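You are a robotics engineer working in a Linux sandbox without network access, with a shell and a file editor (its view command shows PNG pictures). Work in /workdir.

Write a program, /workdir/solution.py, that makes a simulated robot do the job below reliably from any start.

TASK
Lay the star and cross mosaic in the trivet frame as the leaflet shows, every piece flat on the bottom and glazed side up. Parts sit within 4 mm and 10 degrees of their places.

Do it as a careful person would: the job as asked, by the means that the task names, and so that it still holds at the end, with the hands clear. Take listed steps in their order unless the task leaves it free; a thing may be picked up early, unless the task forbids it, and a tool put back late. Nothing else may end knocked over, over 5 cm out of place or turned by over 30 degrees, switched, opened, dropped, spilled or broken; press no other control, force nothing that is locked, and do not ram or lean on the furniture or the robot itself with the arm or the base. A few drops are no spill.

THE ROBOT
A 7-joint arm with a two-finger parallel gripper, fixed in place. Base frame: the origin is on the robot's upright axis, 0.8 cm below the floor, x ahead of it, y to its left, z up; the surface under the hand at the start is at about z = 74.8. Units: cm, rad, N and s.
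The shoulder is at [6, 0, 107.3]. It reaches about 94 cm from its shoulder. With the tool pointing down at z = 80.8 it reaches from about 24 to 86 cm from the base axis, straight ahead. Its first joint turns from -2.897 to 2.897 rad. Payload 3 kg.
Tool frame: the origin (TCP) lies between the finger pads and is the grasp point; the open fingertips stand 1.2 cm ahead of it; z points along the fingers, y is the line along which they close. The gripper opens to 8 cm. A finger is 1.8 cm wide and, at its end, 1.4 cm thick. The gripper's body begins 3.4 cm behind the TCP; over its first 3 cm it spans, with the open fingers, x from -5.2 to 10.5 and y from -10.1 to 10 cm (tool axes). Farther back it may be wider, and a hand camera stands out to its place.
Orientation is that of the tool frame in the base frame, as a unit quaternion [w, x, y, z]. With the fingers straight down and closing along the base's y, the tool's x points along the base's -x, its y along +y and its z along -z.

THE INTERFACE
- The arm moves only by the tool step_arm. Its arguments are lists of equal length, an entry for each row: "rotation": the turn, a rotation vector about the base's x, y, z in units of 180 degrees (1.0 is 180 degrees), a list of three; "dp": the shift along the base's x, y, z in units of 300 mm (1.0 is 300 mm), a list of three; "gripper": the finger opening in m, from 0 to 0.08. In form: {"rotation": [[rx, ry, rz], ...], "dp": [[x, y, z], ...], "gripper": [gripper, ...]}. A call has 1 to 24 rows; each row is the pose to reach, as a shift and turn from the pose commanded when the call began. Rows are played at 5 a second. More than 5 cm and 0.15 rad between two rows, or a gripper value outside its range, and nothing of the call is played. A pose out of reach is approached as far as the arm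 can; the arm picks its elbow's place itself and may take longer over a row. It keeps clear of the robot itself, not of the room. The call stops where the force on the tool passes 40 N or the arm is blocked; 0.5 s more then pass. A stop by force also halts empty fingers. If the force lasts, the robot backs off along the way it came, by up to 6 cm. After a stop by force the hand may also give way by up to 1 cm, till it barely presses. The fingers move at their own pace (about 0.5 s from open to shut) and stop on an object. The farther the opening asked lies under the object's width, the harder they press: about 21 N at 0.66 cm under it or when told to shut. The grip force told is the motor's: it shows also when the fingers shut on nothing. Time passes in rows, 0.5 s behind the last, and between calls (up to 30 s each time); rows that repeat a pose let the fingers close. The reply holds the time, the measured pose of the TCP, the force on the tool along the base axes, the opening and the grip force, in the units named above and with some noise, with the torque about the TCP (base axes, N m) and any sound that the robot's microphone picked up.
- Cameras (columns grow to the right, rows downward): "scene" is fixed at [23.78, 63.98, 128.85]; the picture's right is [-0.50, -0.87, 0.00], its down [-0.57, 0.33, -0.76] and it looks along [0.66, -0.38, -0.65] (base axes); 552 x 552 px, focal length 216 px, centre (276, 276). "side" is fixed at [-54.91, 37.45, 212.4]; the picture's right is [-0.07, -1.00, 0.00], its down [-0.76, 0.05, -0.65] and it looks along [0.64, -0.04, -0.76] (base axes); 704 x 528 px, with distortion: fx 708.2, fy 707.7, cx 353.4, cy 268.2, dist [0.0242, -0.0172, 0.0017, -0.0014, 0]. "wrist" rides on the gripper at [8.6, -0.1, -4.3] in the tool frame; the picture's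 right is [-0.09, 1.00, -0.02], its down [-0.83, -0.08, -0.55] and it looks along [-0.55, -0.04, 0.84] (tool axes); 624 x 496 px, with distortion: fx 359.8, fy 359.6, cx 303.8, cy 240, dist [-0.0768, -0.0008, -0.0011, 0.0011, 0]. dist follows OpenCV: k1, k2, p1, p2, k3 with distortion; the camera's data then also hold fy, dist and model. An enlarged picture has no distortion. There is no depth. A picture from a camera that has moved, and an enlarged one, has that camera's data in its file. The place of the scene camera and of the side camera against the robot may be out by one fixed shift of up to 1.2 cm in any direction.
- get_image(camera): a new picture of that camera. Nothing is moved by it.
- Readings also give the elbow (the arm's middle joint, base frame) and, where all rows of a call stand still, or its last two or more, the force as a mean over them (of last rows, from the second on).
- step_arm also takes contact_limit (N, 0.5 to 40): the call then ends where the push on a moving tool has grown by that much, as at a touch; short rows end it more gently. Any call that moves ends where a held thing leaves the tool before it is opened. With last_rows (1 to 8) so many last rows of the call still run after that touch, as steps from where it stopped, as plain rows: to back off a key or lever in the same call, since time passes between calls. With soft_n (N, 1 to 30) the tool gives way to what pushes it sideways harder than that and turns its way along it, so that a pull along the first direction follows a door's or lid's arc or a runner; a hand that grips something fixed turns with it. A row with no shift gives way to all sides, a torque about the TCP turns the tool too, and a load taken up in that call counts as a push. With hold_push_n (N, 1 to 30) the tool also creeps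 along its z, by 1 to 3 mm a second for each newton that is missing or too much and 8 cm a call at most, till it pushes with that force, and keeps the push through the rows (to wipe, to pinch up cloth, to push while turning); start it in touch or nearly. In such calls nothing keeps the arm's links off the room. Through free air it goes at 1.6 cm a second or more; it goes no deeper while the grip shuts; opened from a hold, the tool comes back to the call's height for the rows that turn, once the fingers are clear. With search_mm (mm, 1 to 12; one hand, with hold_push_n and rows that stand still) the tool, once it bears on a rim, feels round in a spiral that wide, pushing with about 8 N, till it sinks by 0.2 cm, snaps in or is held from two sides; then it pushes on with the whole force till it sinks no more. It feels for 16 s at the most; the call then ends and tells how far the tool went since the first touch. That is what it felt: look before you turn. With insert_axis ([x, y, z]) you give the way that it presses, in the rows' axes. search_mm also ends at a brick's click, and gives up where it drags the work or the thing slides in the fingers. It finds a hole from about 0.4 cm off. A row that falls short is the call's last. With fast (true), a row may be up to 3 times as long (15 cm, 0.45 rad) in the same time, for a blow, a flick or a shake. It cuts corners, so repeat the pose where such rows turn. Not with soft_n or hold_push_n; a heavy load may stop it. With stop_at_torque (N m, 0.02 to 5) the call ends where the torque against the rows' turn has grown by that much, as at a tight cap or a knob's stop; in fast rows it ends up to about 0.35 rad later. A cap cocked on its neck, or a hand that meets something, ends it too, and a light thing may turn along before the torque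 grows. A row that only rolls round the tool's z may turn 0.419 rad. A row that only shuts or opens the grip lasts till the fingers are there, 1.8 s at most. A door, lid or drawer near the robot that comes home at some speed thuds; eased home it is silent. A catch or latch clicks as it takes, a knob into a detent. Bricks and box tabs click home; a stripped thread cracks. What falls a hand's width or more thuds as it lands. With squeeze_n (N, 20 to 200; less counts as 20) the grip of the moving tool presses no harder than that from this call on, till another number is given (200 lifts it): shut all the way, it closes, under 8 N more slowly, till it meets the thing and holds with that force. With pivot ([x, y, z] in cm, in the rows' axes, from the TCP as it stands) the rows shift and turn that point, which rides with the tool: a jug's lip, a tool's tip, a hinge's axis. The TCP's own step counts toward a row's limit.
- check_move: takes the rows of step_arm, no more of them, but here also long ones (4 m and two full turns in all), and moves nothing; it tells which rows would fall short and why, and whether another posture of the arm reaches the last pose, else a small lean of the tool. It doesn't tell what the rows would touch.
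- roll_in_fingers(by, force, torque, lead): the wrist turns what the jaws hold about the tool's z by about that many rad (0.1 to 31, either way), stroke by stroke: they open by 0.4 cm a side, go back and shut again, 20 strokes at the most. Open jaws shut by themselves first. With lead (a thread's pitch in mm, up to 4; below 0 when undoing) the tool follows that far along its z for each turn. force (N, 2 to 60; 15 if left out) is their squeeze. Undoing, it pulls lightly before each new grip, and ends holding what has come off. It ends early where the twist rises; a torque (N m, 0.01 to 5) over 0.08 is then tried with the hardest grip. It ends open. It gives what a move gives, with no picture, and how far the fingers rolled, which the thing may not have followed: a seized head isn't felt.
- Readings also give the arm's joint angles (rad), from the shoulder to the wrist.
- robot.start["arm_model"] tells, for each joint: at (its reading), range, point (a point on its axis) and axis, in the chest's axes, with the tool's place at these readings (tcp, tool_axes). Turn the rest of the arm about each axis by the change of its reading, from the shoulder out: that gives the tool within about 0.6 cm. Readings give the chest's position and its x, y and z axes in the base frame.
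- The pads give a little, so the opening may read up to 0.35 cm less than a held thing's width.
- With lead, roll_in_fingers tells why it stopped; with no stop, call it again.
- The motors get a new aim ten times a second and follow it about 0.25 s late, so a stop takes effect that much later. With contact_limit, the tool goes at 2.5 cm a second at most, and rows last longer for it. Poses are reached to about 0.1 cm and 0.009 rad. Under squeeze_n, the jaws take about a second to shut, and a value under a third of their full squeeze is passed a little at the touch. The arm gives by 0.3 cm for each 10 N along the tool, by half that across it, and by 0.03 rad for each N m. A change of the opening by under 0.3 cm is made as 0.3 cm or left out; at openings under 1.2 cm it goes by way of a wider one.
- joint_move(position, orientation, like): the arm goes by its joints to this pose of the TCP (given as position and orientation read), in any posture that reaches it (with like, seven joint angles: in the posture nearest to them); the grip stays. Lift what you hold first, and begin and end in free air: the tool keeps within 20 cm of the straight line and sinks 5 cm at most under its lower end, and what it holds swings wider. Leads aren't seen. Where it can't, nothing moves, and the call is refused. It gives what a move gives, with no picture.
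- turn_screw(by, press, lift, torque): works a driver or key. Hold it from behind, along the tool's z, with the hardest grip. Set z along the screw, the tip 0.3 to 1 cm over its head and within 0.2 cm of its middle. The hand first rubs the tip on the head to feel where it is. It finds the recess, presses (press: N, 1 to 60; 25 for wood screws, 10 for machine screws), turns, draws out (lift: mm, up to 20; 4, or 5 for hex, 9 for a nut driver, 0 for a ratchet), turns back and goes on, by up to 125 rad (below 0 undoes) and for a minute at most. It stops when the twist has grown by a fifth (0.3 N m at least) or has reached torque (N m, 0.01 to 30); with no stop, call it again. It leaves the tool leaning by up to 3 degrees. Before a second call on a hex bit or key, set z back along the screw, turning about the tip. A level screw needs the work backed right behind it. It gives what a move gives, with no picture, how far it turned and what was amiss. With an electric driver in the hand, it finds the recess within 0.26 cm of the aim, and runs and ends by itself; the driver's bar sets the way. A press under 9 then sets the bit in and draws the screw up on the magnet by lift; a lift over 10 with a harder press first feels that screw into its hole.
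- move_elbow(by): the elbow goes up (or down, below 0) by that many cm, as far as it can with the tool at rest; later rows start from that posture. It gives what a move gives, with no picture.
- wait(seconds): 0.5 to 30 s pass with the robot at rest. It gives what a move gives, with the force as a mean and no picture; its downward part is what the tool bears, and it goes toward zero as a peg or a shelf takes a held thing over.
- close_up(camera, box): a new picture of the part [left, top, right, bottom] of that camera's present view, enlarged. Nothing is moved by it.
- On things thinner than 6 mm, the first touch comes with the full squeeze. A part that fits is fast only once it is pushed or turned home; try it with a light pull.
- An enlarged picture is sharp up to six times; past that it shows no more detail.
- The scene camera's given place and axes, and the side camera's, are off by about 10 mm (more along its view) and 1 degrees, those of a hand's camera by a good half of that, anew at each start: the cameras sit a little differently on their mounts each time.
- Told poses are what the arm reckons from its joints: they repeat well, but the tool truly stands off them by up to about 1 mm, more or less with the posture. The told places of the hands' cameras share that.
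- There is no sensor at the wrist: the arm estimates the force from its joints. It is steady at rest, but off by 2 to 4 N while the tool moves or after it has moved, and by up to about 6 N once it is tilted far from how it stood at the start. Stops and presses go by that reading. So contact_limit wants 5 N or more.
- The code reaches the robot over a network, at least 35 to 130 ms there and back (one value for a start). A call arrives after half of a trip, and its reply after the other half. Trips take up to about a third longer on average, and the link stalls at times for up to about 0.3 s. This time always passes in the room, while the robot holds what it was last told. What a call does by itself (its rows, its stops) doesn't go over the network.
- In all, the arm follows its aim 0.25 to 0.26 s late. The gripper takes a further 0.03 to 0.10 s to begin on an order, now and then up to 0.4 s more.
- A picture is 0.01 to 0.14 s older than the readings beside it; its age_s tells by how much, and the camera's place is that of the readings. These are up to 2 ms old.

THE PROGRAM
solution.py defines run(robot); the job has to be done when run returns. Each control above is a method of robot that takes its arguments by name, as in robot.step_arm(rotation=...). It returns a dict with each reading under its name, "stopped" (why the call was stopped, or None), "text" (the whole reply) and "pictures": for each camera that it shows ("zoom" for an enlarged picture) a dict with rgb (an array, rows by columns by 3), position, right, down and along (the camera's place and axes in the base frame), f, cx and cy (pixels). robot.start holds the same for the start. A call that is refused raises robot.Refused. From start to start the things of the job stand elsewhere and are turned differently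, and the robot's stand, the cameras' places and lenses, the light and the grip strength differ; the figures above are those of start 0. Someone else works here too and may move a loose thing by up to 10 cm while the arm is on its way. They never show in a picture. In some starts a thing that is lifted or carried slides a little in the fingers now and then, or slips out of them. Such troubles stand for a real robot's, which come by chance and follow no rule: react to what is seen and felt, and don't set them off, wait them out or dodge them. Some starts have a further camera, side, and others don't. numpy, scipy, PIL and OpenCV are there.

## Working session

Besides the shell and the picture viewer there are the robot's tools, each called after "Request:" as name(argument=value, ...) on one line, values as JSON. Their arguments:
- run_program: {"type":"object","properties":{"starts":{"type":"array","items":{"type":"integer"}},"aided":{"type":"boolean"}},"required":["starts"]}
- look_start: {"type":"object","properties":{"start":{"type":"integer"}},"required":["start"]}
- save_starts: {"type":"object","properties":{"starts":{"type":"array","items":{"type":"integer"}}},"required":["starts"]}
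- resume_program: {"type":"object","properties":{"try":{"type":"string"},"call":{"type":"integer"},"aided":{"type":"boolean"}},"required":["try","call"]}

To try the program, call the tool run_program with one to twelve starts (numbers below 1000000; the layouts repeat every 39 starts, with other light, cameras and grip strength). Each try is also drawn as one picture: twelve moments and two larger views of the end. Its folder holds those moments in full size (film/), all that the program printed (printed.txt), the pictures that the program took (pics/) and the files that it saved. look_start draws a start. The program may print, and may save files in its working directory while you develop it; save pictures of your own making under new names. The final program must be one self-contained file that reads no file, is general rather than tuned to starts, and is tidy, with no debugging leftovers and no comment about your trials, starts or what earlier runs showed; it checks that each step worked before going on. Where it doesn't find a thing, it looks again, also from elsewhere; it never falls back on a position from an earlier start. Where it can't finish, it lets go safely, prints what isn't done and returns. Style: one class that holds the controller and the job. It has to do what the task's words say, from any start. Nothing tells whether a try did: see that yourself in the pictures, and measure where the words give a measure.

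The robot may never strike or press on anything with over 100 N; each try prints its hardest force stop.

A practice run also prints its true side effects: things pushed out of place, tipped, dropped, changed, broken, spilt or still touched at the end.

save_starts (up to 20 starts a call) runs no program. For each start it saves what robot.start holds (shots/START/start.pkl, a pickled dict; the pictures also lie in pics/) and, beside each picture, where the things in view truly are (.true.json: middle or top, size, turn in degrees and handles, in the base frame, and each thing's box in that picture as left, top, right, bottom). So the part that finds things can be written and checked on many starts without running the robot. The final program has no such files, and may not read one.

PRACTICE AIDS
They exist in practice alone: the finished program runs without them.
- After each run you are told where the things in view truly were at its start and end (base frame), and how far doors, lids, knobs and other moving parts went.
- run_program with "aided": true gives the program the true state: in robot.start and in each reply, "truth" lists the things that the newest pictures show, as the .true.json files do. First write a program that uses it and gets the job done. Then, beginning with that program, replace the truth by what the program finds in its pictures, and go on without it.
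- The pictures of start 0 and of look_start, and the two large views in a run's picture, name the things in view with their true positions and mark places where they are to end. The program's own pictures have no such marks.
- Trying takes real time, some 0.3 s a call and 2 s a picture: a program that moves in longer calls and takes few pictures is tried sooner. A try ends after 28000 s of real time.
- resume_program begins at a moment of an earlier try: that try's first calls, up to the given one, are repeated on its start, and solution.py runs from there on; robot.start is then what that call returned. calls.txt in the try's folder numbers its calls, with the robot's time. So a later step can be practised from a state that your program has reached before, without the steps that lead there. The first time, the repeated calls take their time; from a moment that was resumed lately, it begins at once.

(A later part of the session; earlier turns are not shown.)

```bash
cd /workdir && cat dev/parts/a_geometry.py dev/parts/d_hand.py dev/parts/c_things.py
```

```text
"""Lay the star and cross mosaic in the trivet frame as the leaflet shows.

Lengths are in cm and angles in rad. A pose is a 4 x 4 matrix in the base frame; that of a
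thing also carries its size. A stance is a pose of the tool as [x, y, z, yaw, lean, roll].
"""
import contextlib
import functools
import itertools
from types import SimpleNamespace

import cv2
import numpy as np
from scipy import fft, ndimage
from scipy.optimize import least_squares, minimize
from scipy.spatial import cKDTree
from scipy.spatial.transform import Rotation

DEG = np.pi / 180

# ---------------------------------------------------------------------------- the kit
# Nominal measures. The kit's true size is one common factor, which is measured.
PITCH = 6.4
THICK = 1.2
FEET, FLOOR, RIM = 0.22, 0.8, 1.6
GLAZE_BEVEL = (0.05, 0.11)      # inset and height
FOOT_BEVEL = (0.1, 0.38)
WOOD_BEVEL = (0.04, 0.04)
TIP, NOTCH, NECK, ARM, JOINT = 3.059, 2.341, 2.222, 0.837, 0.1


def turned(points, angle):
    """Plane points turned about the origin."""
    c, s = np.cos(angle), np.sin(angle)
    return np.asarray(points, float) @ np.array([[c, s], [-s, c]])


OUTLINE = {
    'star': np.array([turned([NOTCH if k % 2 else TIP, 0], k * 22.5 * DEG) for k in range(16)]),
    'cross': np.vstack([turned([(TIP, 0), (NECK, ARM), (ARM, ARM), (ARM, NECK)], k * 90 * DEG)
                        for k in range(4)]),
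    'edge': np.array([(JOINT - TIP, JOINT), (TIP - JOINT, JOINT), (NECK, ARM), (ARM, ARM),
                      (ARM, NECK), (0, TIP), (-ARM, NECK), (-ARM, ARM), (-NECK, ARM)]),
    'corner': np.array([(JOINT, JOINT), (TIP - JOINT, JOINT), (NECK, ARM), (ARM, ARM),
                        (ARM, NECK), (JOINT, TIP - JOINT)]),
    'frame': np.array([(-7.7, -7.7), (-1.7, -7.7), (-1.7, -14.7), (1.7, -14.7), (1.7, -7.7),
                       (7.7, -7.7), (7.7, 7.7), (-7.7, 7.7)]),
}
WELL = 6.5 * np.array([(-1, -1), (-1, 1), (1, 1), (1, -1)])
SYMMETRY = {'star': 8, 'cross': 4, 'edge': 1, 'corner': 1, 'frame': 1}
COUNT = {'star': 4, 'cross': 1, 'edge': 4, 'corner': 4}
MIDDLE = {'star': (0, 0), 'cross': (0, 0), 'edge': (0, 1.1), 'corner': (1.0, 1.0)}


# ---------------------------------------------------------------------------- geometry
def wrapped(angle, period=2 * np.pi):
    return (angle + period / 2) % period - period / 2


def level_pose(x, y, z, yaw, size=1.0):
    pose = np.diag([size, size, size, 1.0])
    pose[:2, :2] = size * turned(np.eye(2), yaw).T
    pose[:3, 3] = x, y, z
    return pose


def offset_pose(offset):
    """The pose for a shift and a rotation vector, six numbers in all."""
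    pose = np.eye(4)
    pose[:3, :3] = Rotation.from_rotvec(offset[3:6]).as_matrix()
    pose[:3, 3] = offset[:3]
    return pose


def yaw_of(pose):
    return np.arctan2(pose[1, 0], pose[0, 0])


def carried(pose, points):
    """Points given in a pose's own axes, seen from outside."""
    return np.asarray(points, float) @ pose[:3, :3].T + pose[:3, 3]


def at_height(points, z):
    points = np.asarray(points, float)
    return np.concatenate([points, np.broadcast_to(z, points.shape[:-1])[..., None]], axis=-1)


def along_outline(polygon, step, trim=0.0):
    """Points along a polygon, short of its corners by trim, and the normals to their right."""
    points, normals = [], []
    for a, b in zip(polygon, np.roll(polygon, -1, axis=0)):
        length = np.linalg.norm(b - a)
        way = (b - a) / length
        count = max(1, round((length - 2 * trim) / step))
        points.append(a + np.outer(trim + (np.arange(count) + 0.5) * (length - 2 * trim) / count, way))
        normals.append(np.tile([way[1], -way[0]], (count, 1)))
    return np.vstack(points), np.vstack(normals)


def depth_in(polygon, points):
    """How far each point lies inside a polygon; below zero outside."""
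    contour = np.asarray(polygon, np.float32)[:, :2].copy()
    return np.array([cv2.pointPolygonTest(contour, (float(p[0]), float(p[1])), True) for p in points])


def ring_of(kind, pose, z=0.0):
    """The corners of a thing's outline, at a height over its underside."""
    return carried(pose, at_height(OUTLINE[kind], z))


def middle_of(kind, pose):
    return carried(pose, [*MIDDLE[kind], THICK])


def apart(kind, pose, other):
    """How far the farthest corner of a thing moves between two poses."""
    return np.linalg.norm(ring_of(kind, pose, THICK) - ring_of(kind, other, THICK), axis=1).max()


def overlap(thing, other, depth=0.3):
    """Whether a thing, as (kind, pose), lies over or under another by more than some depth."""
    points, normals = along_outline(OUTLINE[thing[0]], 0.8)
    core = carried(np.linalg.inv(other[1]) @ thing[1], at_height(points - depth * normals, 0))
    return depth_in(OUTLINE[other[0]], core).max() > 0


def plane_grid(centre, half, cell):
    ticks = np.arange(-half, half, cell)
    return np.dstack(np.meshgrid(ticks + centre[0], ticks + centre[1]))


@functools.cache
def top_of(kind):
    """Points all over a thing's upper side, in its own axes."""
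    cells = plane_grid((0, 0), 15, 0.75).reshape(-1, 2)
    points = np.vstack([along_outline(OUTLINE[kind], 0.3)[0], cells[depth_in(OUTLINE[kind], cells) > 0.2]])
    if kind != 'frame':
        return at_height(points, THICK)
    return np.vstack([at_height(points, np.where(depth_in(WELL, points) > 0, FLOOR, RIM)),
                      at_height(along_outline(WELL, 0.3)[0], RIM)])


# ---------------------------------------------------------------------------- the hand
SHOULDER = np.array([6.0, 0.0, 107.3])
FLANGE, FINGERTIP = 20.7, 1.24     # behind and ahead of the TCP
FINGER_HALF_WIDTH = 0.9
FINGER_THICK = 1.45
# The rail, the box at its back, the camera, the wrist and the fingers, as boxes in the tool's axes.
HAND = np.array([[(-2.6, -10.4, -12.5), (2.6, 10.4, -3.4)], [(-5.3, -2.0, -9.0), (0.0, 2.0, -3.4)],
                 [(0.0, -2.8, -10.0), (11.6, 2.8, -3.2)], [(-7.5, -8.0, -30.0), (6.0, 8.0, -10.0)],
                 [(-1.0, -2.5, -3.4), (1.0, 2.5, FINGERTIP)]])
BODY = HAND[:3]
BODY_CORNERS = np.array([corner for box in BODY for corner in itertools.product(*box.T)])


def azimuth(point):
    return np.arctan2(point[1] - SHOULDER[1], point[0] - SHOULDER[0])


def round_shoulder(radius, angle):
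    return SHOULDER[:2] + turned([radius, 0], angle)


def tool_pose(stance):
    """At yaw 0 the hand's camera is on the robot's side; a lean above 0 lowers it."""
    pose = level_pose(*stance[:3], 0)
    pose[:3, :3] = Rotation.from_euler('ZXY', [stance[3], stance[5], np.pi - stance[4]]).as_matrix()
    return pose


def stance_of(pose):
    """The stance for a tool pose, its yaw counted from the middle of the wrist's range."""
    middle = azimuth(pose[:3, 3]) + 45 * DEG
    yaw = middle + wrapped(np.arctan2(-pose[0, 1], pose[1, 1]) - middle)
    return np.array([*pose[:3, 3], yaw, np.arctan2(-pose[2, 0], -pose[2, 2]), np.arcsin(pose[2, 1])])


def stance_with(spot, point, angles):
    """The stance with these angles that brings a spot of the tool to a point."""
    return np.r_[point - carried(tool_pose(np.r_[0, 0, 0, angles]), spot), angles]


def holding(pose, grip):
    """The stance at which a piece in this grip has the given pose."""
    return stance_of(pose @ np.linalg.inv(grip.held))


def raised(stance, by):
    return stance + [0, 0, by, 0, 0, 0]


def read_pose(reading):
    pose = np.eye(4)
    pose[:3, :3] = Rotation.from_quat(np.roll(reading['orientation'], -1)).as_matrix()
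    pose[:3, 3] = reading['position']
    return pose


def strain(stance):
    """A cost for coming near either end of the arm's reach or of the wrist's range; 100 beyond."""
    pointing = tool_pose(stance)[:3, 2]
    flange = stance[:3] - FLANGE * pointing - SHOULDER
    stretch = np.hypot(flange @ pointing, np.linalg.norm(np.cross(flange, pointing)) - 8.8)
    twist = abs(stance[3] - azimuth(stance) - 45 * DEG) / DEG
    beyond = not 18 < stretch < 71.2 or twist > 160 or np.linalg.norm(stance[:2]) < 26
    return 100 * beyond + max(stretch - 69.5, 0) + max(30 - stretch, 0) ** 2 / 12 + max(twist - 140, 0) / 10


def room(boxes, stance, points):
    """The least distance from points to boxes that ride on the tool; below 0 inside."""
    seen = carried(np.linalg.inv(tool_pose(stance)), points)[:, None]
    beyond = np.maximum(boxes[:, 0] - seen, seen - boxes[:, 1])
    distances = np.linalg.norm(np.maximum(beyond, 0), axis=2) + np.minimum(beyond.max(axis=2), 0)
    return distances.min(initial=99)


def crowding(distance, wanted, least):
    """A cost for having less room than wanted; 100 more under the least."""
    return 100 * (distance < least) + 8 * max((wanted - distance) / (wanted - least), 0) ** 2


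def finger_boxes(narrow, wide):
    """The space that the fingers sweep between two openings."""
    inner, outer = narrow / 2, wide / 2 + FINGER_THICK
    return np.array([[(-FINGER_HALF_WIDTH, low, -3.4), (FINGER_HALF_WIDTH, high, FINGERTIP)]
                     for low, high in ((inner, outer), (-outer, -inner))])


def grips_of(kind, size):
    """The ways to hold a piece by the upper part of its walls: its pose in the tool, width, cost."""
    leg = (JOINT + ARM) / 2
    # A place, the tool's yaw, a cost, and the way in which the fingers keep off the piece's other arm.
    places = {'corner': [((ARM, leg), 0, 0, (1, 0)), ((leg, ARM), 90, 0, (0, 1)),
                         ((ARM, leg), 180, 5, (1, 0)), ((leg, ARM), 270, 5, (0, 1))],
              'edge': [((0, ARM), 90, 0, (0, 1)), ((0, ARM), 270, 3, (0, 1)),
                       ((0, (JOINT + TIP) / 2), 0, 0.5, (0, 0)), ((0, (JOINT + TIP) / 2), 180, 0.5, (0, 0))],
              'star': [((0, 0), 22.5 + 45 * k, 0, (0, 0)) for k in range(8)],
              'cross': [((0, 0), 45 + 90 * k, 0, (0, 0)) for k in range(4)]}[kind]
    outline = along_outline(OUTLINE[kind], 0.02)[0] * size
    depth = 0.78 * size if SYMMETRY[kind] > 1 else 0.55
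    grips = []
    for (place, yaw, cost, way), lean in itertools.product(places, np.array([0, 10, 25, -10, -20, -28, -35]) * DEG):
        height = max(THICK * size - depth, 0.22 + FINGER_HALF_WIDTH * abs(np.sin(lean)))
        over_arm = max(lean * (turned([1, 0], yaw * DEG) @ way), 0)
        off = 0.22 + FINGER_HALF_WIDTH / np.cos(over_arm) + (THICK * size - height) * np.tan(over_arm)
        spot = np.multiply(place, size) + np.multiply(way, off)
        along, across = turned(outline - spot, -yaw * DEG).T
        tool = tool_pose(stance_with([0, 0, FINGERTIP], np.r_[spot, height], [yaw * DEG, lean, 0]))
        grips.append(SimpleNamespace(held=np.linalg.inv(tool) @ level_pose(0, 0, 0, 0, size),
                                     width=np.ptp(across[np.abs(along) < FINGER_HALF_WIDTH]),
                                     cost=cost + 4 * abs(lean) + 25 * lean ** 2))
    return grips


def paint_fingers(view, tool, gap, length):
    """Mark in a view what the fingers hide, down to this length ahead of the TCP."""
    for side in (-1, 1):
        tip, root = (carried(tool, [(x * half, side * (gap / 2 + y * thick), z)
                                    for x, y in ((-1, 0), (1, 0), (1, 1), (-1, 1))])
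                     for half, thick, z in ((FINGER_HALF_WIDTH, FINGER_THICK, length), (1.1, 3.0, -3.6)))
        paint_solid(view.hidden, view, tip, root, round(view.focal[0] / 100))


# ---------------------------------------------------------------------------- things in pictures
SLIDING = (0.5, 0.5, 0, 0, 0, 0.1)
TUMBLING = (0.5, 0.5, 0.5, 0.2, 0.2, 0.15)


def fit_pose(sights, pose, spread, reaches):
    """Fit a thing's pose, free by spread along and about its own axes. Gives pose, seen and agree."""
    to_cameras = [np.linalg.inv(sight.view.pose) @ pose for sight in sights]
    offset, seen, agree = fit_edges(sights, lambda d: [p @ offset_pose(d) for p in to_cameras], spread, reaches)
    return pose @ offset_pose(offset), seen.mean(), agree.mean()


def glaze_of(view, kind, pose):
    """A piece's colour, how uneven that is, and how it differs from what lies round it."""
    points, normals = along_outline(OUTLINE[kind], 0.2, 0.3)
    inside, outside = (sample(view.colours, project(view, carried(pose, at_height(points + side * normals, THICK))))
                       for side in (-0.33, 0.33))
    colour = np.median(inside, axis=0)
    return (colour, np.percentile(np.linalg.norm(inside - colour, axis=1), 70),
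            np.percentile(np.linalg.norm(outside - colour, axis=1), 20))


def name_by_glaze(kind, tint):
    """What a piece of this kind is, given its colour less the table's; None if it can't be one."""
    brightness, warmth, green = tint
    if kind == 'star':
        return 'yellow star' if warmth > 0.08 else 'blue star'
    fits = {'cross': warmth < -0.05 and green > 0.05,
            'edge': brightness > 0 and abs(warmth) < 0.3 and abs(green) < 0.18,
            'corner': green > 0.08 + 0.6 * abs(warmth + 0.08) - 0.02}[kind]
    return kind if fits else None


def loose_piece(name, pose, up='glaze', vivid=0.0):
    """A piece with its glaze, foot or wall up; vivid tells how sure its name is."""
    return SimpleNamespace(kind=name.split()[-1], name=name, pose=pose, up=up, vivid=vivid, grip=None)


def piece_at(view, kind, pose, ground):
    """The piece that a view shows at a pose, if its colour fits."""
    tint = glaze_of(view, kind, pose)[0] - ground
    name = name_by_glaze(kind, tint)
    return name and loose_piece(name, pose, vivid=abs(tint[1] - 0.08))


def find_pieces(view, kind, centre, half, size, table_colour):
    """The pieces of a kind that lie flat on the table, within half of a point on it."""
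    pieces = []
    for pose in match_outline(view, kind, centre + [0, 0, THICK * size], half, sized([size]), 0.16, 0.45)[:150]:
        ground = table_colour(view, pose[:2, 3])
        if piece_at(view, kind, pose, ground):
            pose, seen, agree = fit_pose([sight_of(view, kind)], pose, SLIDING, (0.3, 0.2, 0.15))
            _, uneven, contrast = glaze_of(view, kind, pose)
            if seen > 0.85 and agree > (0.7 if contrast > 2 * uneven + 0.08 else 0.88):
                pieces.append(piece_at(view, kind, pose, ground))
    return [piece for piece in pieces if piece]


def find_tumbled(views, kind, centre, half, size, likely):
    """Likely poses of a piece round a point, at any height and tilt, best first. The first view is a steep one."""
    shapes = sized([size])
    shapes += [offset_pose([0, 0, 0, *turned([35 * DEG, 0], axis * DEG), 0]) @ shapes[0] for axis in (0, 45, 90, 135)]
    sights = [sight_of(view, kind, walls=False) for view in views]
    matches = list(filter(likely, match_outline(views[0], kind, centre, half, shapes, 0.14, 0.4)[:200]))
    mirror = np.diag([1, 1, -1, 1])
    found = []
    for match in matches[:12]:
        top = middle_of(kind, match)
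        other_way = level_pose(0, 0, 2 * top[2], 0) @ mirror @ match @ level_pose(0, 0, 2 * THICK, 0) @ mirror
        ray = (views[0].pose[:3, 3] - top) / (views[0].pose[2, 3] - top[2])
        fits = [fit_pose(sights, level_pose(*(rise * ray), 0) @ pose, TUMBLING, (0.45, 0.35, 0.25, 0.15))
                for rise in (-1, 0, 1) for pose in (match, other_way)[:1 + (apart(kind, match, other_way) > 0.1)]]
        pose, seen, agree = fit_pose(sights, max(fits, key=lambda fit: fit[2])[0], TUMBLING, (0.4, 0.25, 0.15, 0.1))
        if seen > 0.6 and agree > 0.72 and likely(pose):
            found.append((agree, pose))
    return [pose for _, pose in sorted(found, key=lambda fit: -fit[0])]


def find_clay(views, grid, z, allowed, wood):
    """The points of the largest patch, at most a half piece's size, that is as warm as wood in all views."""
    for view in views:
        colours, shown = from_above(view, grid, z)
        allowed = allowed & shown & (colours[..., 1] > wood[1] - 0.22)
    labels, count = ndimage.label(ndimage.binary_opening(allowed, np.ones((3, 3))))
    patches = [grid[labels == label + 1] for label in range(count)]
    cell = np.linalg.norm(grid[0, 1] - grid[0, 0])
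    return max((patch for patch in patches if 1 < len(patch) * cell ** 2 < 12), key=len, default=None)


# The leaflet's sheet in its own measure: 90 wide, 64 high, from the top left.
SHEET = np.array([90, 64])
SHEET_LEAN = 30 * DEG
SHEET_STARS = {(-1, 1): (74.4, 43.6), (1, 1): (80.9, 43.6), (-1, -1): (74.4, 50.1), (1, -1): (80.9, 50.1)}
SHEET_STAR_STEPS = [(85.1, 9.2), (20.2, 37.4)]


def sheet_sketch():
    """How dark and how colourful the leaflet is, whatever the colours of its stars."""
    sketch = np.zeros((640, 900, 2), np.float32)
    trivet = np.array([(70, 140), (215, 163), (183, 290), (125, 280), (113, 333), (80, 327), (92, 275), (38, 265)])
    for shift, tone in [((0, 0), (0.9, 0.7)), ((218, 0), (0.3, 0.3)), ((432, 0), (0.3, 0.3)),
                        ((648, 0), (0.5, 0.5)), ((0, 284), (0.5, 0.5)), ((432, 252), (1.0, 0.8))]:
        cv2.fillPoly(sketch, [trivet + shift], tone)
    for left, top, right, bottom, tone in [(30, 14, 755, 54, (0.5, 0)), (236, 415, 450, 627, (0.5, 0.6)),
                                           (700, 392, 853, 545, (1.0, 0.8)), (762, 545, 795, 614, (0.9, 0.7)),
                                           (674, 352, 875, 376, (0.4, 0))]:
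        cv2.rectangle(sketch, (left, top), (right, bottom), tone, -1)
    for step in range(6):
        left, top = 22 + 216 * (step % 4), 68 + 282 * (step // 4)
        cv2.rectangle(sketch, (left, top), (left + 26, top + 48), (0.9, 0), -1)
        cv2.circle(sketch, (left + 181, top + 24), 22, (0.2, 0.1) if step == 2 else (0.8, 0.8), -1)
    return cv2.resize(sketch, tuple(SHEET), interpolation=cv2.INTER_AREA)


def on_sheet(stand, z, spots):
    """Base points of spots on the leaflet. Its stand is the middle of its foot, yaw and width."""
    x, y, yaw, width = stand
    across, up = np.moveaxis((np.asarray(spots) - SHEET * [0.5, 1]) * [1, -1] * width / SHEET[0], -1, 0)
    return carried(level_pose(x, y, z, yaw), np.stack([across, up * np.sin(SHEET_LEAN), up * np.cos(SHEET_LEAN)], -1))


def find_leaflet(view, z):
    """The stand at which a leaflet on the table at height z fits a view best, and how well."""
    colourful = np.linalg.norm(view.colours[..., 1:] - np.median(view.colours[..., 1:], axis=(0, 1)), axis=2)
    tones = np.dstack([-view.colours[..., 0], colourful]).astype(np.float32)
    sketch = sheet_sketch()
    spots = np.dstack(np.meshgrid(np.arange(SHEET[0]), np.arange(SHEET[1]))) + 0.5

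    def matcher(every):
        picture = cv2.GaussianBlur(tones, (0, 0), every * view.focal[0] / 280)
        wanted = cv2.GaussianBlur(sketch, (0, 0), 0.4 * every)[2:-1:every, 2:-1:every]
        wanted = wanted - wanted.mean(axis=(0, 1))

        def mismatch(stand):
            got = sample(picture, project(view, on_sheet(stand, z, spots[2:-1:every, 2:-1:every])))
            got -= got.mean(axis=(0, 1))
            return -float((got * wanted).sum() / np.sqrt(((got ** 2 + 0.003).sum()) * (wanted ** 2).sum()))
        return mismatch

    def polished(mismatch, stand):
        simplex = stand + np.vstack([np.zeros(4), np.diag([1.5, 1.5, 0.08, 2])])
        return minimize(mismatch, stand, method='Nelder-Mead',
                        options={'initial_simplex': simplex, 'xatol': 0.02, 'fatol': 1e-4})

    heading = np.arctan2(view.pose[1, 2], view.pose[0, 2])
    stands = [np.array([*(view.pose[:2, 3] + turned([ahead, aside], heading)), heading + (turn - 90) * DEG, 43])
              for ahead in range(18, 70, 4) for aside in range(-30, 31, 3) for turn in (-36, -12, 12, 36)]
    rough = matcher(4)
    best = min((polished(rough, stand) for stand in sorted(stands, key=rough)[:8]), key=lambda r: r.fun)
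    best = polished(matcher(1), best.x)
    return best.x, -best.fun


def read_stars(view, stand, z):
    """The star that the leaflet shows in each quarter of the frame, and the order of their steps."""
    def name_at(spot):
        patch = project(view, on_sheet(stand, z, plane_grid(spot, 1.3, 0.5)))
        warmth = np.median(sample(view.colours, patch)[..., 1]) - paper
        return 'yellow star' if warmth > 0.3 else 'blue star' if warmth < -0.3 else None

    title = project(view, on_sheet(stand, z, np.linspace((3, 3), (87, 3), 80)))
    paper = np.median(sample(view.colours, title)[:, 1])
    return {quarter: name_at(spot) for quarter, spot in SHEET_STARS.items()}, [name_at(s) for s in SHEET_STAR_STEPS]


def map_table(views, grid, z, frame):
    """Which cells of a grid are bare table in some view, and which lie within the table's edges."""
    ring = carried(frame, at_height(along_outline(OUTLINE['frame'] * 1.35, 0.5)[0], 0))
    round_frame = [sample(view.colours, pixels)[in_sight(view.hidden, pixels)]
                   for view in views for pixels in [project(view, ring)]]
    colour = np.median(np.vstack(round_frame), axis=0)
    bare = np.zeros(grid.shape[:2], bool)
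    shown = bare.copy()
    for view in views:
        colours, seen = from_above(view, grid, z)
        tint = cv2.medianBlur(colours, 3) - colour
        seen &= np.linalg.norm(grid - view.pose[:2, 3], axis=2) < 1.4 * (view.pose[2, 3] - z)
        rough = ndimage.morphological_gradient(tint[..., 0], 3) > 0.16
        bare |= ndimage.binary_opening(seen & ~rough & (tint[..., 0] > -0.6)
                                       & (np.linalg.norm(tint[..., 1:], axis=2) < 0.12), np.ones((3, 3)))
        shown |= seen
    labels, _ = ndimage.label(bare)
    near_frame = bare & (np.linalg.norm(grid - frame[:2, 3], axis=2) < 16)
    bare = labels == np.bincount(labels[near_frame], minlength=1).argmax()
    top = np.zeros(bare.shape, np.uint8)
    cv2.fillConvexPoly(top, cv2.convexHull(cv2.findNonZero(bare.astype(np.uint8))), 1)
    return bare, shown & (top > 0)
```

```bash
cd /workdir && cat dev/parts/b_vision.py dev/parts/z_debug.py; cat dev/edit.py dev/mk.sh dev/flow.sh dev/brief.sh dev/inject.py
```

```text
# ---------------------------------------------------------------------------- pictures
def camera_pose(picture):
    pose = np.eye(4)
    axes = np.column_stack([picture['right'], picture['down'], picture['along']])
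    pose[:3, :3] = Rotation.from_matrix(axes).as_matrix()
    pose[:3, 3] = picture['position']
    return pose


def make_view(picture, correction):
    """A picture with its camera. Its colours are logarithms: brightness, warmth, greenness."""
    r, g, b = np.moveaxis(np.log(picture['rgb'].astype(np.float32) + 12), 2, 0)
    dist = picture.get('dist')
    told = camera_pose(picture)
    return SimpleNamespace(
        colours=np.dstack([(r + g + b) / 3, r - b, 1.5 * (g - (r + b) / 2)]),
        hidden=np.zeros(r.shape, np.uint8), told=told, pose=told @ correction,
        focal=np.array([picture['f'], picture.get('fy', picture['f'])]),
        centre=np.array([picture['cx'], picture['cy']]) - 0.5,
        dist=np.zeros(5) if dist is None else np.asarray(dist, float))


def to_pixels(view, seen):
    """Pixels of points given in the camera's axes."""
    depth = np.maximum(seen[..., 2], 0.05)
    x, y = seen[..., 0] / depth, seen[..., 1] / depth
    k1, k2, p1, p2, k3 = view.dist
    r2 = np.minimum(x * x + y * y, 2.5)
    gain = 1 + r2 * (k1 + r2 * (k2 + r2 * k3)) + np.clip(2 * (p1 * y + p2 * x), -0.05, 0.05)
    return np.stack([x * gain + p2 * r2, y * gain + p1 * r2], axis=-1) * view.focal + view.centre


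def project(view, points):
    return to_pixels(view, carried(np.linalg.inv(view.pose), points))


def sample(image, pixels):
    grid = np.clip(pixels, -9, 9999).astype(np.float32).reshape(len(pixels), -1, 2)
    values = cv2.remap(image, grid, None, cv2.INTER_LINEAR, borderMode=cv2.BORDER_REPLICATE)
    return values.reshape(pixels.shape[:-1] + image.shape[2:])


def in_sight(hidden, pixels):
    rows, columns = hidden.shape
    inside = np.all((pixels > 3) & (pixels < [columns - 4, rows - 4]), axis=-1)
    return inside & (sample(hidden, pixels) == 0)


def paint_solid(mask, view, bottom, top, margin):
    """Mark in mask what a prism between two polygons covers."""
    low, high = (np.clip(project(view, ring), -5000, 5000).round().astype(np.int32)
                 for ring in (bottom, top))
    walls = np.stack([low, high, np.roll(high, 1, axis=0), np.roll(low, 1, axis=0)], axis=1)
    for face in [high, *walls]:
        cv2.fillPoly(mask, [face], 255)
        cv2.polylines(mask, [face], True, 255, 2 * margin + 1)


def from_above(view, grid, z):
    """The colours of a level grid of points, and which of them the view shows."""
    pixels = project(view, at_height(grid, z))
    return sample(cv2.GaussianBlur(view.colours, (0, 0), 0.6), pixels), in_sight(view.hidden, pixels)


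def match_outline(view, kind, centre, half, shapes, cell, least):
    """Poses round a point at which the kind's top would have the edges in a view, best first.

    Each shape is a pose that sizes and tilts the thing.
    """
    half = fft.next_fast_len(int(2 * half / cell)) * cell / 2 - 1e-6
    grid = plane_grid(centre, half, cell)
    colours, shown = from_above(view, grid, centre[2])
    down, across = np.gradient(cv2.GaussianBlur(colours, (0, 0), 0.8), axis=(0, 1))
    field = ((across + 1j * down) ** 2).sum(axis=2)
    spectrum = fft.fft2((shown * field / (np.abs(field) + 0.035 ** 2)).astype(np.complex64))
    points, normals = along_outline(OUTLINE[kind], cell)
    if kind == 'frame':
        points, normals = map(np.vstack, zip((points, normals), along_outline(WELL, 2 * cell)))
    middle = points.mean(axis=0)
    period = 2 * np.pi / SYMMETRY[kind]
    turns = int(np.ceil(period * np.linalg.norm(points - middle, axis=1).mean() / (1.6 * cell)))
    trials = [shape @ level_pose(0, 0, 0, turn * period / turns) for shape in shapes for turn in range(turns)]
    best = np.zeros(shown.shape, np.float32)
    winner = np.zeros(shown.shape, int)
    for index, trial in enumerate(trials):
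        columns, rows = np.round((middle - points) @ trial[:2, :2].T / cell).astype(int).T
        facing = normals @ np.linalg.inv(trial[:2, :2]) @ [1, -1j]
        stencil = np.zeros(shown.shape, np.complex64)
        np.add.at(stencil, (rows, columns), (facing / np.abs(facing)) ** 2 / len(points))
        score = fft.ifft2(spectrum * fft.fft2(stencil)).real
        winner[score > best] = index
        np.maximum(best, score, out=best)
    peaks = np.argwhere((best == ndimage.maximum_filter(best, 5)) & (best > least))
    from_top = level_pose(*-middle, -(RIM if kind == 'frame' else THICK), 0)
    return [level_pose(*grid[peak], centre[2], 0) @ trials[winner[peak]] @ from_top
            for peak in sorted(map(tuple, peaks), key=lambda peak: -best[peak])]


def sized(sizes):
    return [level_pose(0, 0, 0, 0, size) for size in sizes]


def sight_of(view, kind, covers=(), walls=True):
    """A thing of some kind in a view, partly covered by the pieces given as (kind, pose)."""
    hidden = view.hidden.copy()
    for cover, pose in covers:
        paint_solid(hidden, view, ring_of(cover, pose), ring_of(cover, pose, THICK), 3)
    return SimpleNamespace(view=view, kind=kind, hidden=hidden, walls=walls)


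def visible_edges(kind, eye, walls):
    """The edges of a thing that show from eye, in its own axes; without walls, its top's alone.

    Gives points, the directions of the edges there, and a point of the face behind each.
    """
    if kind == 'frame':
        points, normals = along_outline(OUTLINE[kind], 0.4, 0.3)
        foot, top, (top_inset, top_drop), (foot_inset, foot_rise) = FEET, RIM, WOOD_BEVEL, WOOD_BEVEL
    else:
        points, normals = along_outline(OUTLINE[kind], 0.14, 0.15)
        foot, top, (top_inset, top_drop), (foot_inset, foot_rise) = 0, THICK, GLAZE_BEVEL, FOOT_BEVEL
    slant = ((eye[:2] - points) * normals).sum(axis=1) / max(eye[2] - top, 0.5)
    upper = np.where((-slant * top_drop > top_inset)[:, None],
                     at_height(points - top_inset * normals, top), at_height(points, top - top_drop))
    lower = np.where((slant * foot_rise > foot_inset)[:, None],
                     at_height(points - foot_inset * normals, foot), at_height(points, foot + foot_rise))
    open_wall = (slant > 0.25) & walls
    for share in (0.5, 1.0):
        ray = points + (eye[:2] - points) * share * top / max(eye[2], top)
        open_wall &= depth_in(OUTLINE[kind], ray) < 0
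    ways = at_height(turned(normals, np.pi / 2), 0)
    face = at_height(points - 0.25 * normals, top)
    if kind == 'frame':
        inner, inward = along_outline(WELL, 0.4, 0.3)
        clear = open_wall | (slant < 0.01)
        wall = at_height(points, 0.4 * top)
        parts = [(upper[clear], ways[clear], face[clear]),
                 (at_height(inner, top - top_drop), at_height(turned(inward, np.pi / 2), 0),
                  at_height(inner - 0.25 * inward, top))]
    else:
        wall = at_height(points, 0.55 * top)
        parts = [(upper, ways, np.where((slant > 0.25)[:, None], at_height(points, top - 0.4), face))]
    parts.append((lower[open_wall], ways[open_wall], wall[open_wall]))
    return [np.vstack(column) for column in zip(*parts)]


def find_edges(sight, to_camera, reach):
    """Search the picture, within reach of a thing's visible edges, for where they truly run."""
    view, hidden = sight.view, sight.hidden
    points, ways, faces = visible_edges(sight.kind, np.linalg.inv(to_camera)[:3, 3], sight.walls)
    pixels, ahead, behind = (to_pixels(view, carried(to_camera, p))
                             for p in (points, points + 0.01 * ways, faces))
    ways = (ahead - pixels) / np.linalg.norm(ahead - pixels, axis=1, keepdims=True)
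    normals = turned(ways, np.pi / 2)
    normals[((behind - pixels) * normals).sum(axis=1) > 0] *= -1
    per_cm = view.focal[0] / np.maximum(carried(to_camera, points)[:, 2], 4)
    step = np.maximum(0.5, 0.012 * per_cm)
    span = np.maximum(reach * per_cm, 1.5) / step
    ticks = np.arange(-int(span.max()) - 6, int(span.max()) + 7)
    spots = pixels[:, None, None] + step[:, None, None, None] * (
        ticks[:, None, None] * normals[:, None, None] + np.arange(-4, 5, 2)[:, None] * ways[:, None, None])
    profiles = sample(view.colours, spots).mean(axis=2)
    slope = np.linalg.norm(ndimage.gaussian_filter1d(profiles, 1.2, axis=1, order=1), axis=2)
    before, after = np.roll(slope, 1, axis=1), np.roll(slope, -1, axis=1)
    unlike = np.linalg.norm(np.roll(profiles, 5, axis=1) - sample(view.colours, behind)[:, None], axis=2)
    merit = (slope / (slope + 0.5) / (1 + (unlike / 0.7) ** 2)
             * np.clip(1.15 - 0.5 * (ticks / span[:, None]) ** 2, 0, 1)
             * ((slope > before) & (slope >= after) & (np.abs(ticks) <= span[:, None])))
    peak = np.arange(len(points)), merit.argmax(axis=1)
    fine = 0.5 * (after - before)[peak] / np.maximum((2 * slope - before - after)[peak], 1e-6)
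    shown = in_sight(hidden, pixels) & in_sight(hidden, behind)
    targets = pixels + ((ticks[peak[1]] + np.clip(fine, -1, 1)) * step)[:, None] * normals
    weights = np.clip((slope[peak] - 0.008) / 0.02, 0, 1) * (merit[peak] > 0)
    return SimpleNamespace(points=points, normals=normals, targets=targets, per_cm=per_cm, shown=shown,
                           weights=weights * shown * in_sight(hidden, targets))


def fit_edges(sights, to_cameras, spread, reaches):
    """Fit some numbers, of about the given spread round zero, to the edges in pictures.

    to_cameras(numbers) gives the thing's pose in the camera of each sight. Gives the numbers,
    and for each sight the share of its edges that could be seen and of those that agree.
    """
    spread = np.asarray(spread, float)
    numbers = np.zeros(len(spread))

    def misses(values):
        return [((to_pixels(s.view, carried(pose, e.points)) - e.targets) * e.normals).sum(axis=1) / e.per_cm
                for s, pose, e in zip(sights, to_cameras(values * spread), edges)]

    for reach in reaches:
        edges = [find_edges(sight, pose, reach) for sight, pose in zip(sights, to_cameras(numbers * spread))]
        weights = np.concatenate([e.weights for e in edges])
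        miss = np.concatenate(misses(numbers))
        slopes = np.column_stack([(np.concatenate(misses(numbers + d)) - miss) / 1e-3
                                  for d in 1e-3 * np.eye(len(spread))])
        change = np.zeros(len(spread))
        for slack in reach * np.array([1, 0.6, 0.4, 0.3, 0.25, 0.2, 0.2]):
            trust = weights / (1 + ((miss + slopes @ change) / slack) ** 2) ** 2 / 0.08 ** 2
            change = -np.linalg.solve((slopes.T * trust) @ slopes + np.eye(len(spread)),
                                      (slopes.T * trust) @ miss + numbers)
        numbers = numbers + change
    seen = [e.shown.mean() for e in edges]
    agree = [e.weights @ np.maximum(1 - (m / np.maximum(0.08, 1.4 / e.per_cm)) ** 2, 0) / max(e.shown.sum(), 1)
             for e, m in zip(edges, misses(numbers))]
    return numbers * spread, np.array(seen), np.array(agree)




# ======================= debugging tail
import pickle, time, traceback, functools, resource
_LOG = []; _PICS = []; _JOB = [None]
np.set_printoptions(precision=2, suppress=True, linewidth=250)
def _f(a):
    if isinstance(a, np.ndarray) and a.shape == (4, 4):
        return 'P(%.2f %.2f %.2f y%.1f t%.1f)' % (*a[:3, 3], yaw_of(a) / DEG, np.degrees(np.arccos(min(1, abs(a[2, 2]) / np.linalg.norm(a[:3, 2])))))
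    if isinstance(a, np.ndarray) and a.shape == (6,) and a[2] > 50: return 'S(%.2f %.2f %.2f y%.1f l%.1f r%.1f)' % (*a[:3], *(a[3:] / DEG))
    if isinstance(a, SimpleNamespace):
        if hasattr(a, 'colours'): return 'view%d' % getattr(a, 'n', -1)
        return '<' + ' '.join(_f(v) for k, v in vars(a).items() if k in ('name', 'pose', 'place', 'width', 'cost', 'held')) + '>'
    if isinstance(a, (list, tuple)): return '[' + ', '.join(_f(x) for x in a[:13]) + ']'
    if isinstance(a, (float, np.floating)): return '%.2f' % a
    return str(a)[:60].replace('\n', '')
def _log(*a): _LOG.append('%6.1f c%d ' % (_JOB[0].reading['time_s'], _JOB[0].robot.calls) + ' '.join(x if isinstance(x, str) else _f(x) for x in a))
def _wrap(name, after=None, args=True):
    if not hasattr(MosaicJob, name): return
    old = getattr(MosaicJob, name)
    def new(self, *a, **k):
        r = old(self, *a, **k)
        _log(name, *(a if args else ()), '->', r, *(after(self, *a) if after else ()))
        return r
    setattr(MosaicJob, name, new)
for _n in 'plan take lay put_down search touch_floor resting_place roomier_place slide review look_for view_frame note_mishap'.split(): _wrap(_n)
_wrap('find_frame', lambda s: (s.frame, s.size)); _wrap('read_leaflet', lambda s: (s.leaflet, [x.name for x in s.slots[8:12]]))
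_wrap('fit_mount', lambda s, *a: (len(a[0]), s.correction, s.frame, '%.4f' % s.size), False)
_wrap('survey', lambda s: (len(s.loose), ''.join(sorted(p.name[:2] for p in s.loose)), [p.vivid for p in s.loose if p.kind == 'star'], len(s.standing)))
_wrap('notice_tumbled', lambda s, v, k, c: ([p for p in s.loose if p.kind == k],))
_wrap('set_fingers'); _wrap('measure_held', lambda s: (s.held.grip.held, max(f[2][0] for f in _FITS[-30:]), _FITS[-30][2]) if s.held else ())
_wrap('locate_frame', lambda s, *a: (s.frame,), False)
_wrap('lower', lambda s, g, d: ('off mm', 10 * (np.array(s.reading['position']) - raised(g, d)[:3])))
_FITS = []
_insp = MosaicJob.inspect
def _i(self, slot, sights):
    r = _insp(self, slot, sights); f = max(_FITS[-8 - len(sights):], key=lambda f: f[2].mean())
    dz = np.abs(ring_of(slot.kind, offset_pose(f[0] / 10))[:, 2]).max()
    _log('inspect', slot.name, str(next(i for i, x in enumerate(_JOB[0].slots) if x is slot)), [s.view for s in sights], 'RES', 'P' if r else 'None' if slot.lies is not None or len(sights) == 1 else 'Pempty', 'dz', dz, 'FIT', *f, 'off', _JOB[0].off_by(slot) if r else 0)
    return r
MosaicJob.inspect = _i
_play = MosaicJob.play
def _p(self, st, **k):
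    r = _play(self, st, **k)
    if not r: _log('!! STOP', st[-1], 'at', self.stance, str(self.reading['stopped']), self.reading['force'], str([v for x, v in self.reading.items() if 'reach' in x]))
    else: _log('   move', st[-1], 'err', 10 * (np.array(self.reading['position']) - st[-1][:3]), (stance_of(read_pose(self.reading)) - st[-1])[3:] / DEG, 'gap', self.reading['finger_gap'], 'F', self.reading['force'], 'j', self.reading['joint angles'])
    return r
MosaicJob.play = _p
_mv = make_view
def make_view(picture, correction):
    v = _mv(picture, correction); v.picture = picture; return v
_snap = MosaicJob.view_of
def _s(self, *a, **k):
    v = _snap(self, *a, **k); v.n = len(_PICS); cv2.imwrite('v%03d.png' % v.n, v.picture['rgb'][..., ::-1])
    _PICS.append(dict(picture={k: x for k, x in v.picture.items() if k != 'rgb'}, call=self.robot.calls, correction=self.correction, tool=v.tool, gap=v.gap, frame=self.frame, size=self.size, table=self.table, laid=self.laid(), t=self.reading['time_s'], truth=self.robot.truth,
                      held=(self.held.kind, self.held.grip.held) if self.held else None)); _log('   snap', v)
    return v
MosaicJob.view_of = _s
_fe = fit_edges
def fit_edges(sights, *a):
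    r = _fe(sights, *a)
    who = [f.name for f in traceback.extract_stack(limit=5)]
    _FITS.append((r[0] * 10, r[1], r[2]))
    if not {'find_pieces', 'find_tumbled', 'inspect'} & set(who) and 'measure_held' not in who: _log('   fit', sights[0].kind, r[0] * 10, r[1], r[2])
    return r
class _Spy:
    def __init__(self, robot): self.r = robot; self.start = robot.start; self.Refused = robot.Refused; self.truth = None; self.calls = 0
    def __getattr__(self, name):
        def call(**k):
            try: r = getattr(self.r, name)(**k); self.calls += 1
            except self.Refused as e: _log('!! REFUSED', name, str(e)); raise
            if name in ('get_image', 'close_up'): self.truth = r.get('truth')
            if name in ('move_elbow', 'joint_move'): _log('   ' + name, r['joint angles'])
            if any('sound' in x or 'heard' in x for x in r): _log('!! SOUND', str({x: v for x, v in r.items() if 'sound' in x or 'heard' in x}))
            return r
        return call
def _things(T): return T['things'] if isinstance(T, dict) else T
def _score(job, robot):
    T = _things(robot.get_image(camera='wrist')['truth'])
    t = [t for t in T if t['name'] == 'trivet frame'][0]; s = job.size; y = t['yaw'] * DEG
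    F = level_pose(*(np.array(t['centre'][:2]) + turned([0, 3.5 * s], y)), t['foot_top_z'][0], y, s); out = []
    for slot in job.slots:
        P = F @ slot.place; want = carried(P, [*{'edge': (0, 1.58), 'corner': (1.53, 1.53)}.get(slot.kind, (0, 0)), THICK / 2])
        c = [t for t in T if t['name'] == slot.kind + ' piece']
        if not c: out.append((999, 0, 0)); continue
        t = min(c, key=lambda t: np.linalg.norm(t['centre'] - want))
        out.append((10 * np.linalg.norm((t['centre'] - want)[:2]), 10 * abs(t['centre'][2] - want[2]), abs(wrapped(t['yaw'] * DEG - yaw_of(P), 2 * np.pi / SYMMETRY[slot.kind])) / DEG))
    _log('SCORE', str(np.round(out, 1).tolist())); print('worst mm/dz/deg', np.max(out, axis=0).round(1))
def run(robot):
    job = _JOB[0] = MosaicJob(_Spy(robot)); t0 = time.process_time()
    try:
        job.run()
        if 'truth' in robot.start and not job.empty_slots(): _score(job, robot)
    except Exception:
        _LOG.append('!! ' + traceback.format_exc()); print(traceback.format_exc()[-400:])
    open('log.txt', 'w').write('\n'.join(_LOG) + '\n')
    state = {k: v for k, v in vars(job).items() if k not in ('robot', 'reading')}
    pickle.dump((_PICS, state), open('log.pkl', 'wb'))
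    print('cpu %.0f pics %d stops %d MB %d' % (time.process_time() - t0, len(_PICS), sum('!!' in l for l in _LOG), resource.getrusage(0).ru_maxrss / 1024))
import re
def swap_method(path, name, new, indent='    '):
    s=open(path).read()
    m=re.search(r'^%sdef %s\(.*?(?=^%s(def |# ---|@)|^\S|\Z)'%(indent,name,indent), s, re.S|re.M) if indent else re.search(r'^def %s\(.*?\n(?=^\S|\Z)'%name, s, re.S|re.M)
    assert m, name
    old=m.group(0); tail=old[len(old.rstrip('\n')):]
    open(path,'w').write(s[:m.start()]+(new.strip('\n')+tail if new.strip() else '')+s[m.end():])
def sub(path, old, new):
    s=open(path).read(); assert s.count(old)==1,(s.count(old),old); open(path,'w').write(s.replace(old,new))
J='/workdir/dev/parts/e_job.py'; Z='/workdir/dev/parts/z_debug.py'; C='/workdir/dev/parts/c_things.py'; B='/workdir/dev/parts/b_vision.py'; D='/workdir/dev/parts/d_hand.py'; A='/workdir/dev/parts/a_geometry.py'
#!/bin/bash
cd /workdir/dev
if [ "$1" = final ]; then cat parts/[a-y]_*.py > ../solution.py; else cat parts/[a-z]_*.py > ../solution.py; fi
python -m py_compile ../solution.py && wc -l ../solution.py
#!/bin/bash
for d in runs/$1_start*; do r=$(basename $d); echo -n "== $r "; W=400 dev/brief.sh $r | sed -n '/ survey /,$p' | awk '{ if ($3=="!!") { if ($4=="INJECT") printf "\n  %s INJECT %s %s: ", $1,$5,$NF; else printf "%s ", ($0 ~ /left the tool/ ? "SLIPOUT" : "stop") } else if ($3=="take"||$3=="lay"||$3=="lower") printf "%s%s ", $3, ($0 ~ /-> True/ ? "" : "-F"); else if ($3=="survey") printf "survey%s ", $6; else if ($3!="notice_tumbled" && $3!="resting_place" && $3!="SCORE" && $3!="note_mishap") printf "%s ", $3 }' | sed 's/take lay /. /g; s/review look_for/RL/g; s/roomier_place slide/SHOVE/g'; echo; done
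#!/bin/bash
# brief.sh RUN [from] [to]
grep -v '   move\|   fit\|   snap\|set_fingers\| plan \|view_frame\|RES P\|locate_frame -> True\|measure_held -> True\|lower .*-> True\|fit_mount -> True' runs/$1/log.txt | sed 's/stopped in row [0-9]*: the force on the tool changed by as much as was asked.*along[^[]*/TOUCH /; s/ t0.0//g' | cut -c1-${W:-200} | sed -n "${2:-1},${3:-400}p"


# ---- drop injection
_RNG = [None]; _PLAN = {}
_lay0 = MosaicJob.lay
def _lay(self, slot, place):
    if _RNG[0] is None:
        _RNG[0] = np.random.default_rng(int(1e4 * abs(self.frame[0, 3])) + SEED)
        _PLAN['at'] = set(_RNG[0].choice(DROPS_AMONG, NDROPS, replace=False).tolist()); _PLAN['n'] = -1
    rng = _RNG[0]; n = 13 - len(self.empty_slots())
    if n not in _PLAN['at']: return _lay0(self, slot, place)
    _PLAN['at'].discard(n)
    goal = raised(holding(self.frame @ place, self.held.grip), (CARRY - FLOOR) * self.size)
    way = self.stance - goal; d = np.linalg.norm(way[:2]); back = rng.choice([rng.uniform(0, 1.0), rng.uniform(1, 4), rng.uniform(2, 9)])
    at = goal + way * min(back / d, 1); at[2] = goal[2]
    self.travel(at)
    if not self.still_held(): return False
    self.set_fingers(self.reading['finger_gap'] + 0.6); self.robot.wait(seconds=0.5); self.set_fingers(0)
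    _log('!! INJECT', self.held.name, 'n', str(n), 'back', back)
    self.still_held()
    return False
MosaicJob.lay = _lay
```

```bash
cd /workdir && cat dev/x_flip.py; cat dev/t24.py dev/t25.py; ls runs | tail -40
```

```text
def run(robot):
    np.set_printoptions(precision=2, suppress=True, linewidth=250)
    if 'wrist' not in robot.start.get('pictures', {}):
        robot.start['pictures'] = robot.get_image(camera='wrist')['pictures']
    job = MosaicJob(robot)
    job.table = 74.33
    job.margin = np.full(job.grid.shape[:2], 20, np.float32)
    if 0.3 < robot.start['finger_gap'] < 1: job.held = SimpleNamespace()
    def S(*a): return np.r_[a[:3], np.array(a[3:]) * DEG]
    def rep(tag):
        r = job.reading
        print(tag, job.stance[:3], job.stance[3:] / DEG, np.array(r['position']), stance_of(read_pose(r))[3:] / DEG, np.array(r['joint angles']), r['finger_gap'], r['stopped'], [v for k, v in r.items() if 'reach' in k])
    rep('start')
    for g in (S(43.19, 31.01, 79.36, 166.7, 0, 0), S(59, 26.6, 79.36, 175, 0, 0)):
        print(job.travel(g)); job.reading = robot.wait(seconds=0.5); rep('travel')
exec(open('/workdir/dev/show.py').read())
np.set_printoptions(precision=2, suppress=True, linewidth=200)
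def job_at(run,i):
    P,S=loadrun(run); j=MosaicJob.__new__(MosaicJob); vars(j).update(S)
    for p in j.loose: p.up='glaze'
    return j,P
_fp=fit_pose; R=[]
def fit_pose(s,p,sp,re):
    r=_fp(s,p,sp,re)
    if re==(0.4, 0.25, 0.15, 0.1): R.append(round(r[2],2))
    return r
for run,kind in (('028_start64','edge'),('021_start46','edge')):
    import re
    j,P=job_at(run,0); L=open(f'runs/{run}/log.txt').read(); keep=list(j.loose)
    for m in re.finditer(r'notice_tumbled \[view(\d+), view(\d+)\] %s \[\s*(\S+)\s+(\S+)'%kind,L):
        a,b=int(m[1]),int(m[2]); j.loose=list(keep); R.clear(); t=time.time()
        j.notice_overturned([vw(P[a]),vw(P[b])],kind,np.array([float(m[3]),float(m[4])]))
        new=j.loose[len(keep):]
        print(run,a,b,[(p.up,middle_of(kind,p.pose),round(yaw_of(p.pose)/DEG),round(p.pose[2,3]-j.table,2)) for p in new],sorted(map(float,R))[::-1][:3],round(time.time()-t,1))
exec(open('/workdir/dev/show.py').read())
import re
np.set_printoptions(precision=2, suppress=True, linewidth=200)
G,F=GLAZE_BEVEL,FOOT_BEVEL; ims=[]
for run,kind,c in (('028_start64','edge',(64.4,3.8)),('021_start46','edge',(56.5,42.3))):
    P,S=loadrun(run); L=open(f'runs/{run}/log.txt').read()
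    for m in list(re.finditer(r'notice_tumbled \[view(\d+), view(\d+)\] %s'%kind,L))[:10]:
        views=[vw(P[int(m[1])]),vw(P[int(m[2])])]; out=[]
        M=match_outline(views[0],kind,np.r_[c,S['table']+THICK],6,sized([S['size']]),0.14,0.3)
        M=[p for p in M if np.linalg.norm(middle_of(kind,p)[:2]-c)<1.5][:3]
        if not M: continue
        for GLAZE_BEVEL,FOOT_BEVEL in ((G,F),(F,G)):
          for walls in (False,True):
            f=max((fit_pose([sight_of(v,kind,[('frame',S['frame'])],walls) for v in views],p,SLIDING,(0.3,0.2,0.15)) for p in M),key=lambda f:f[2]); out.append(f[2])
        print(run,m[1],round(f[1],2),np.array(out))
        if len(ims)<4 or (run[:3]=='021' and len(ims)<6):
            for n,v in zip((m[1],m[2]),views):
                o=(project(v,np.r_[c,S['table']+1])-50).astype(int); im=cv2.resize(P[int(n)]['picture']['rgb'][o[1]:o[1]+100,o[0]:o[0]+100,::-1],(400,400),interpolation=cv2.INTER_CUBIC)
                draw(im,v,kind,f[0],4,off=o); ims.append(im)
sheet(ims,3)
020_start9
021_start11
021_start16
021_start33
021_start39
021_start40
021_start41
021_start42
021_start43
021_start44
021_start45
021_start46
021_start47
022_start48
022_start49
022_start50
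022_start51
022_start52
022_start53
022_start54
022_start55
022_start56
022_start57
022_start58
022_start59
023_start49
024_start49
025_start49
026_start49
027_start49
028_start49
028_start60
028_start61
028_start62
028_start63
028_start64
028_start65
028_start66
028_start67
028_start68
```

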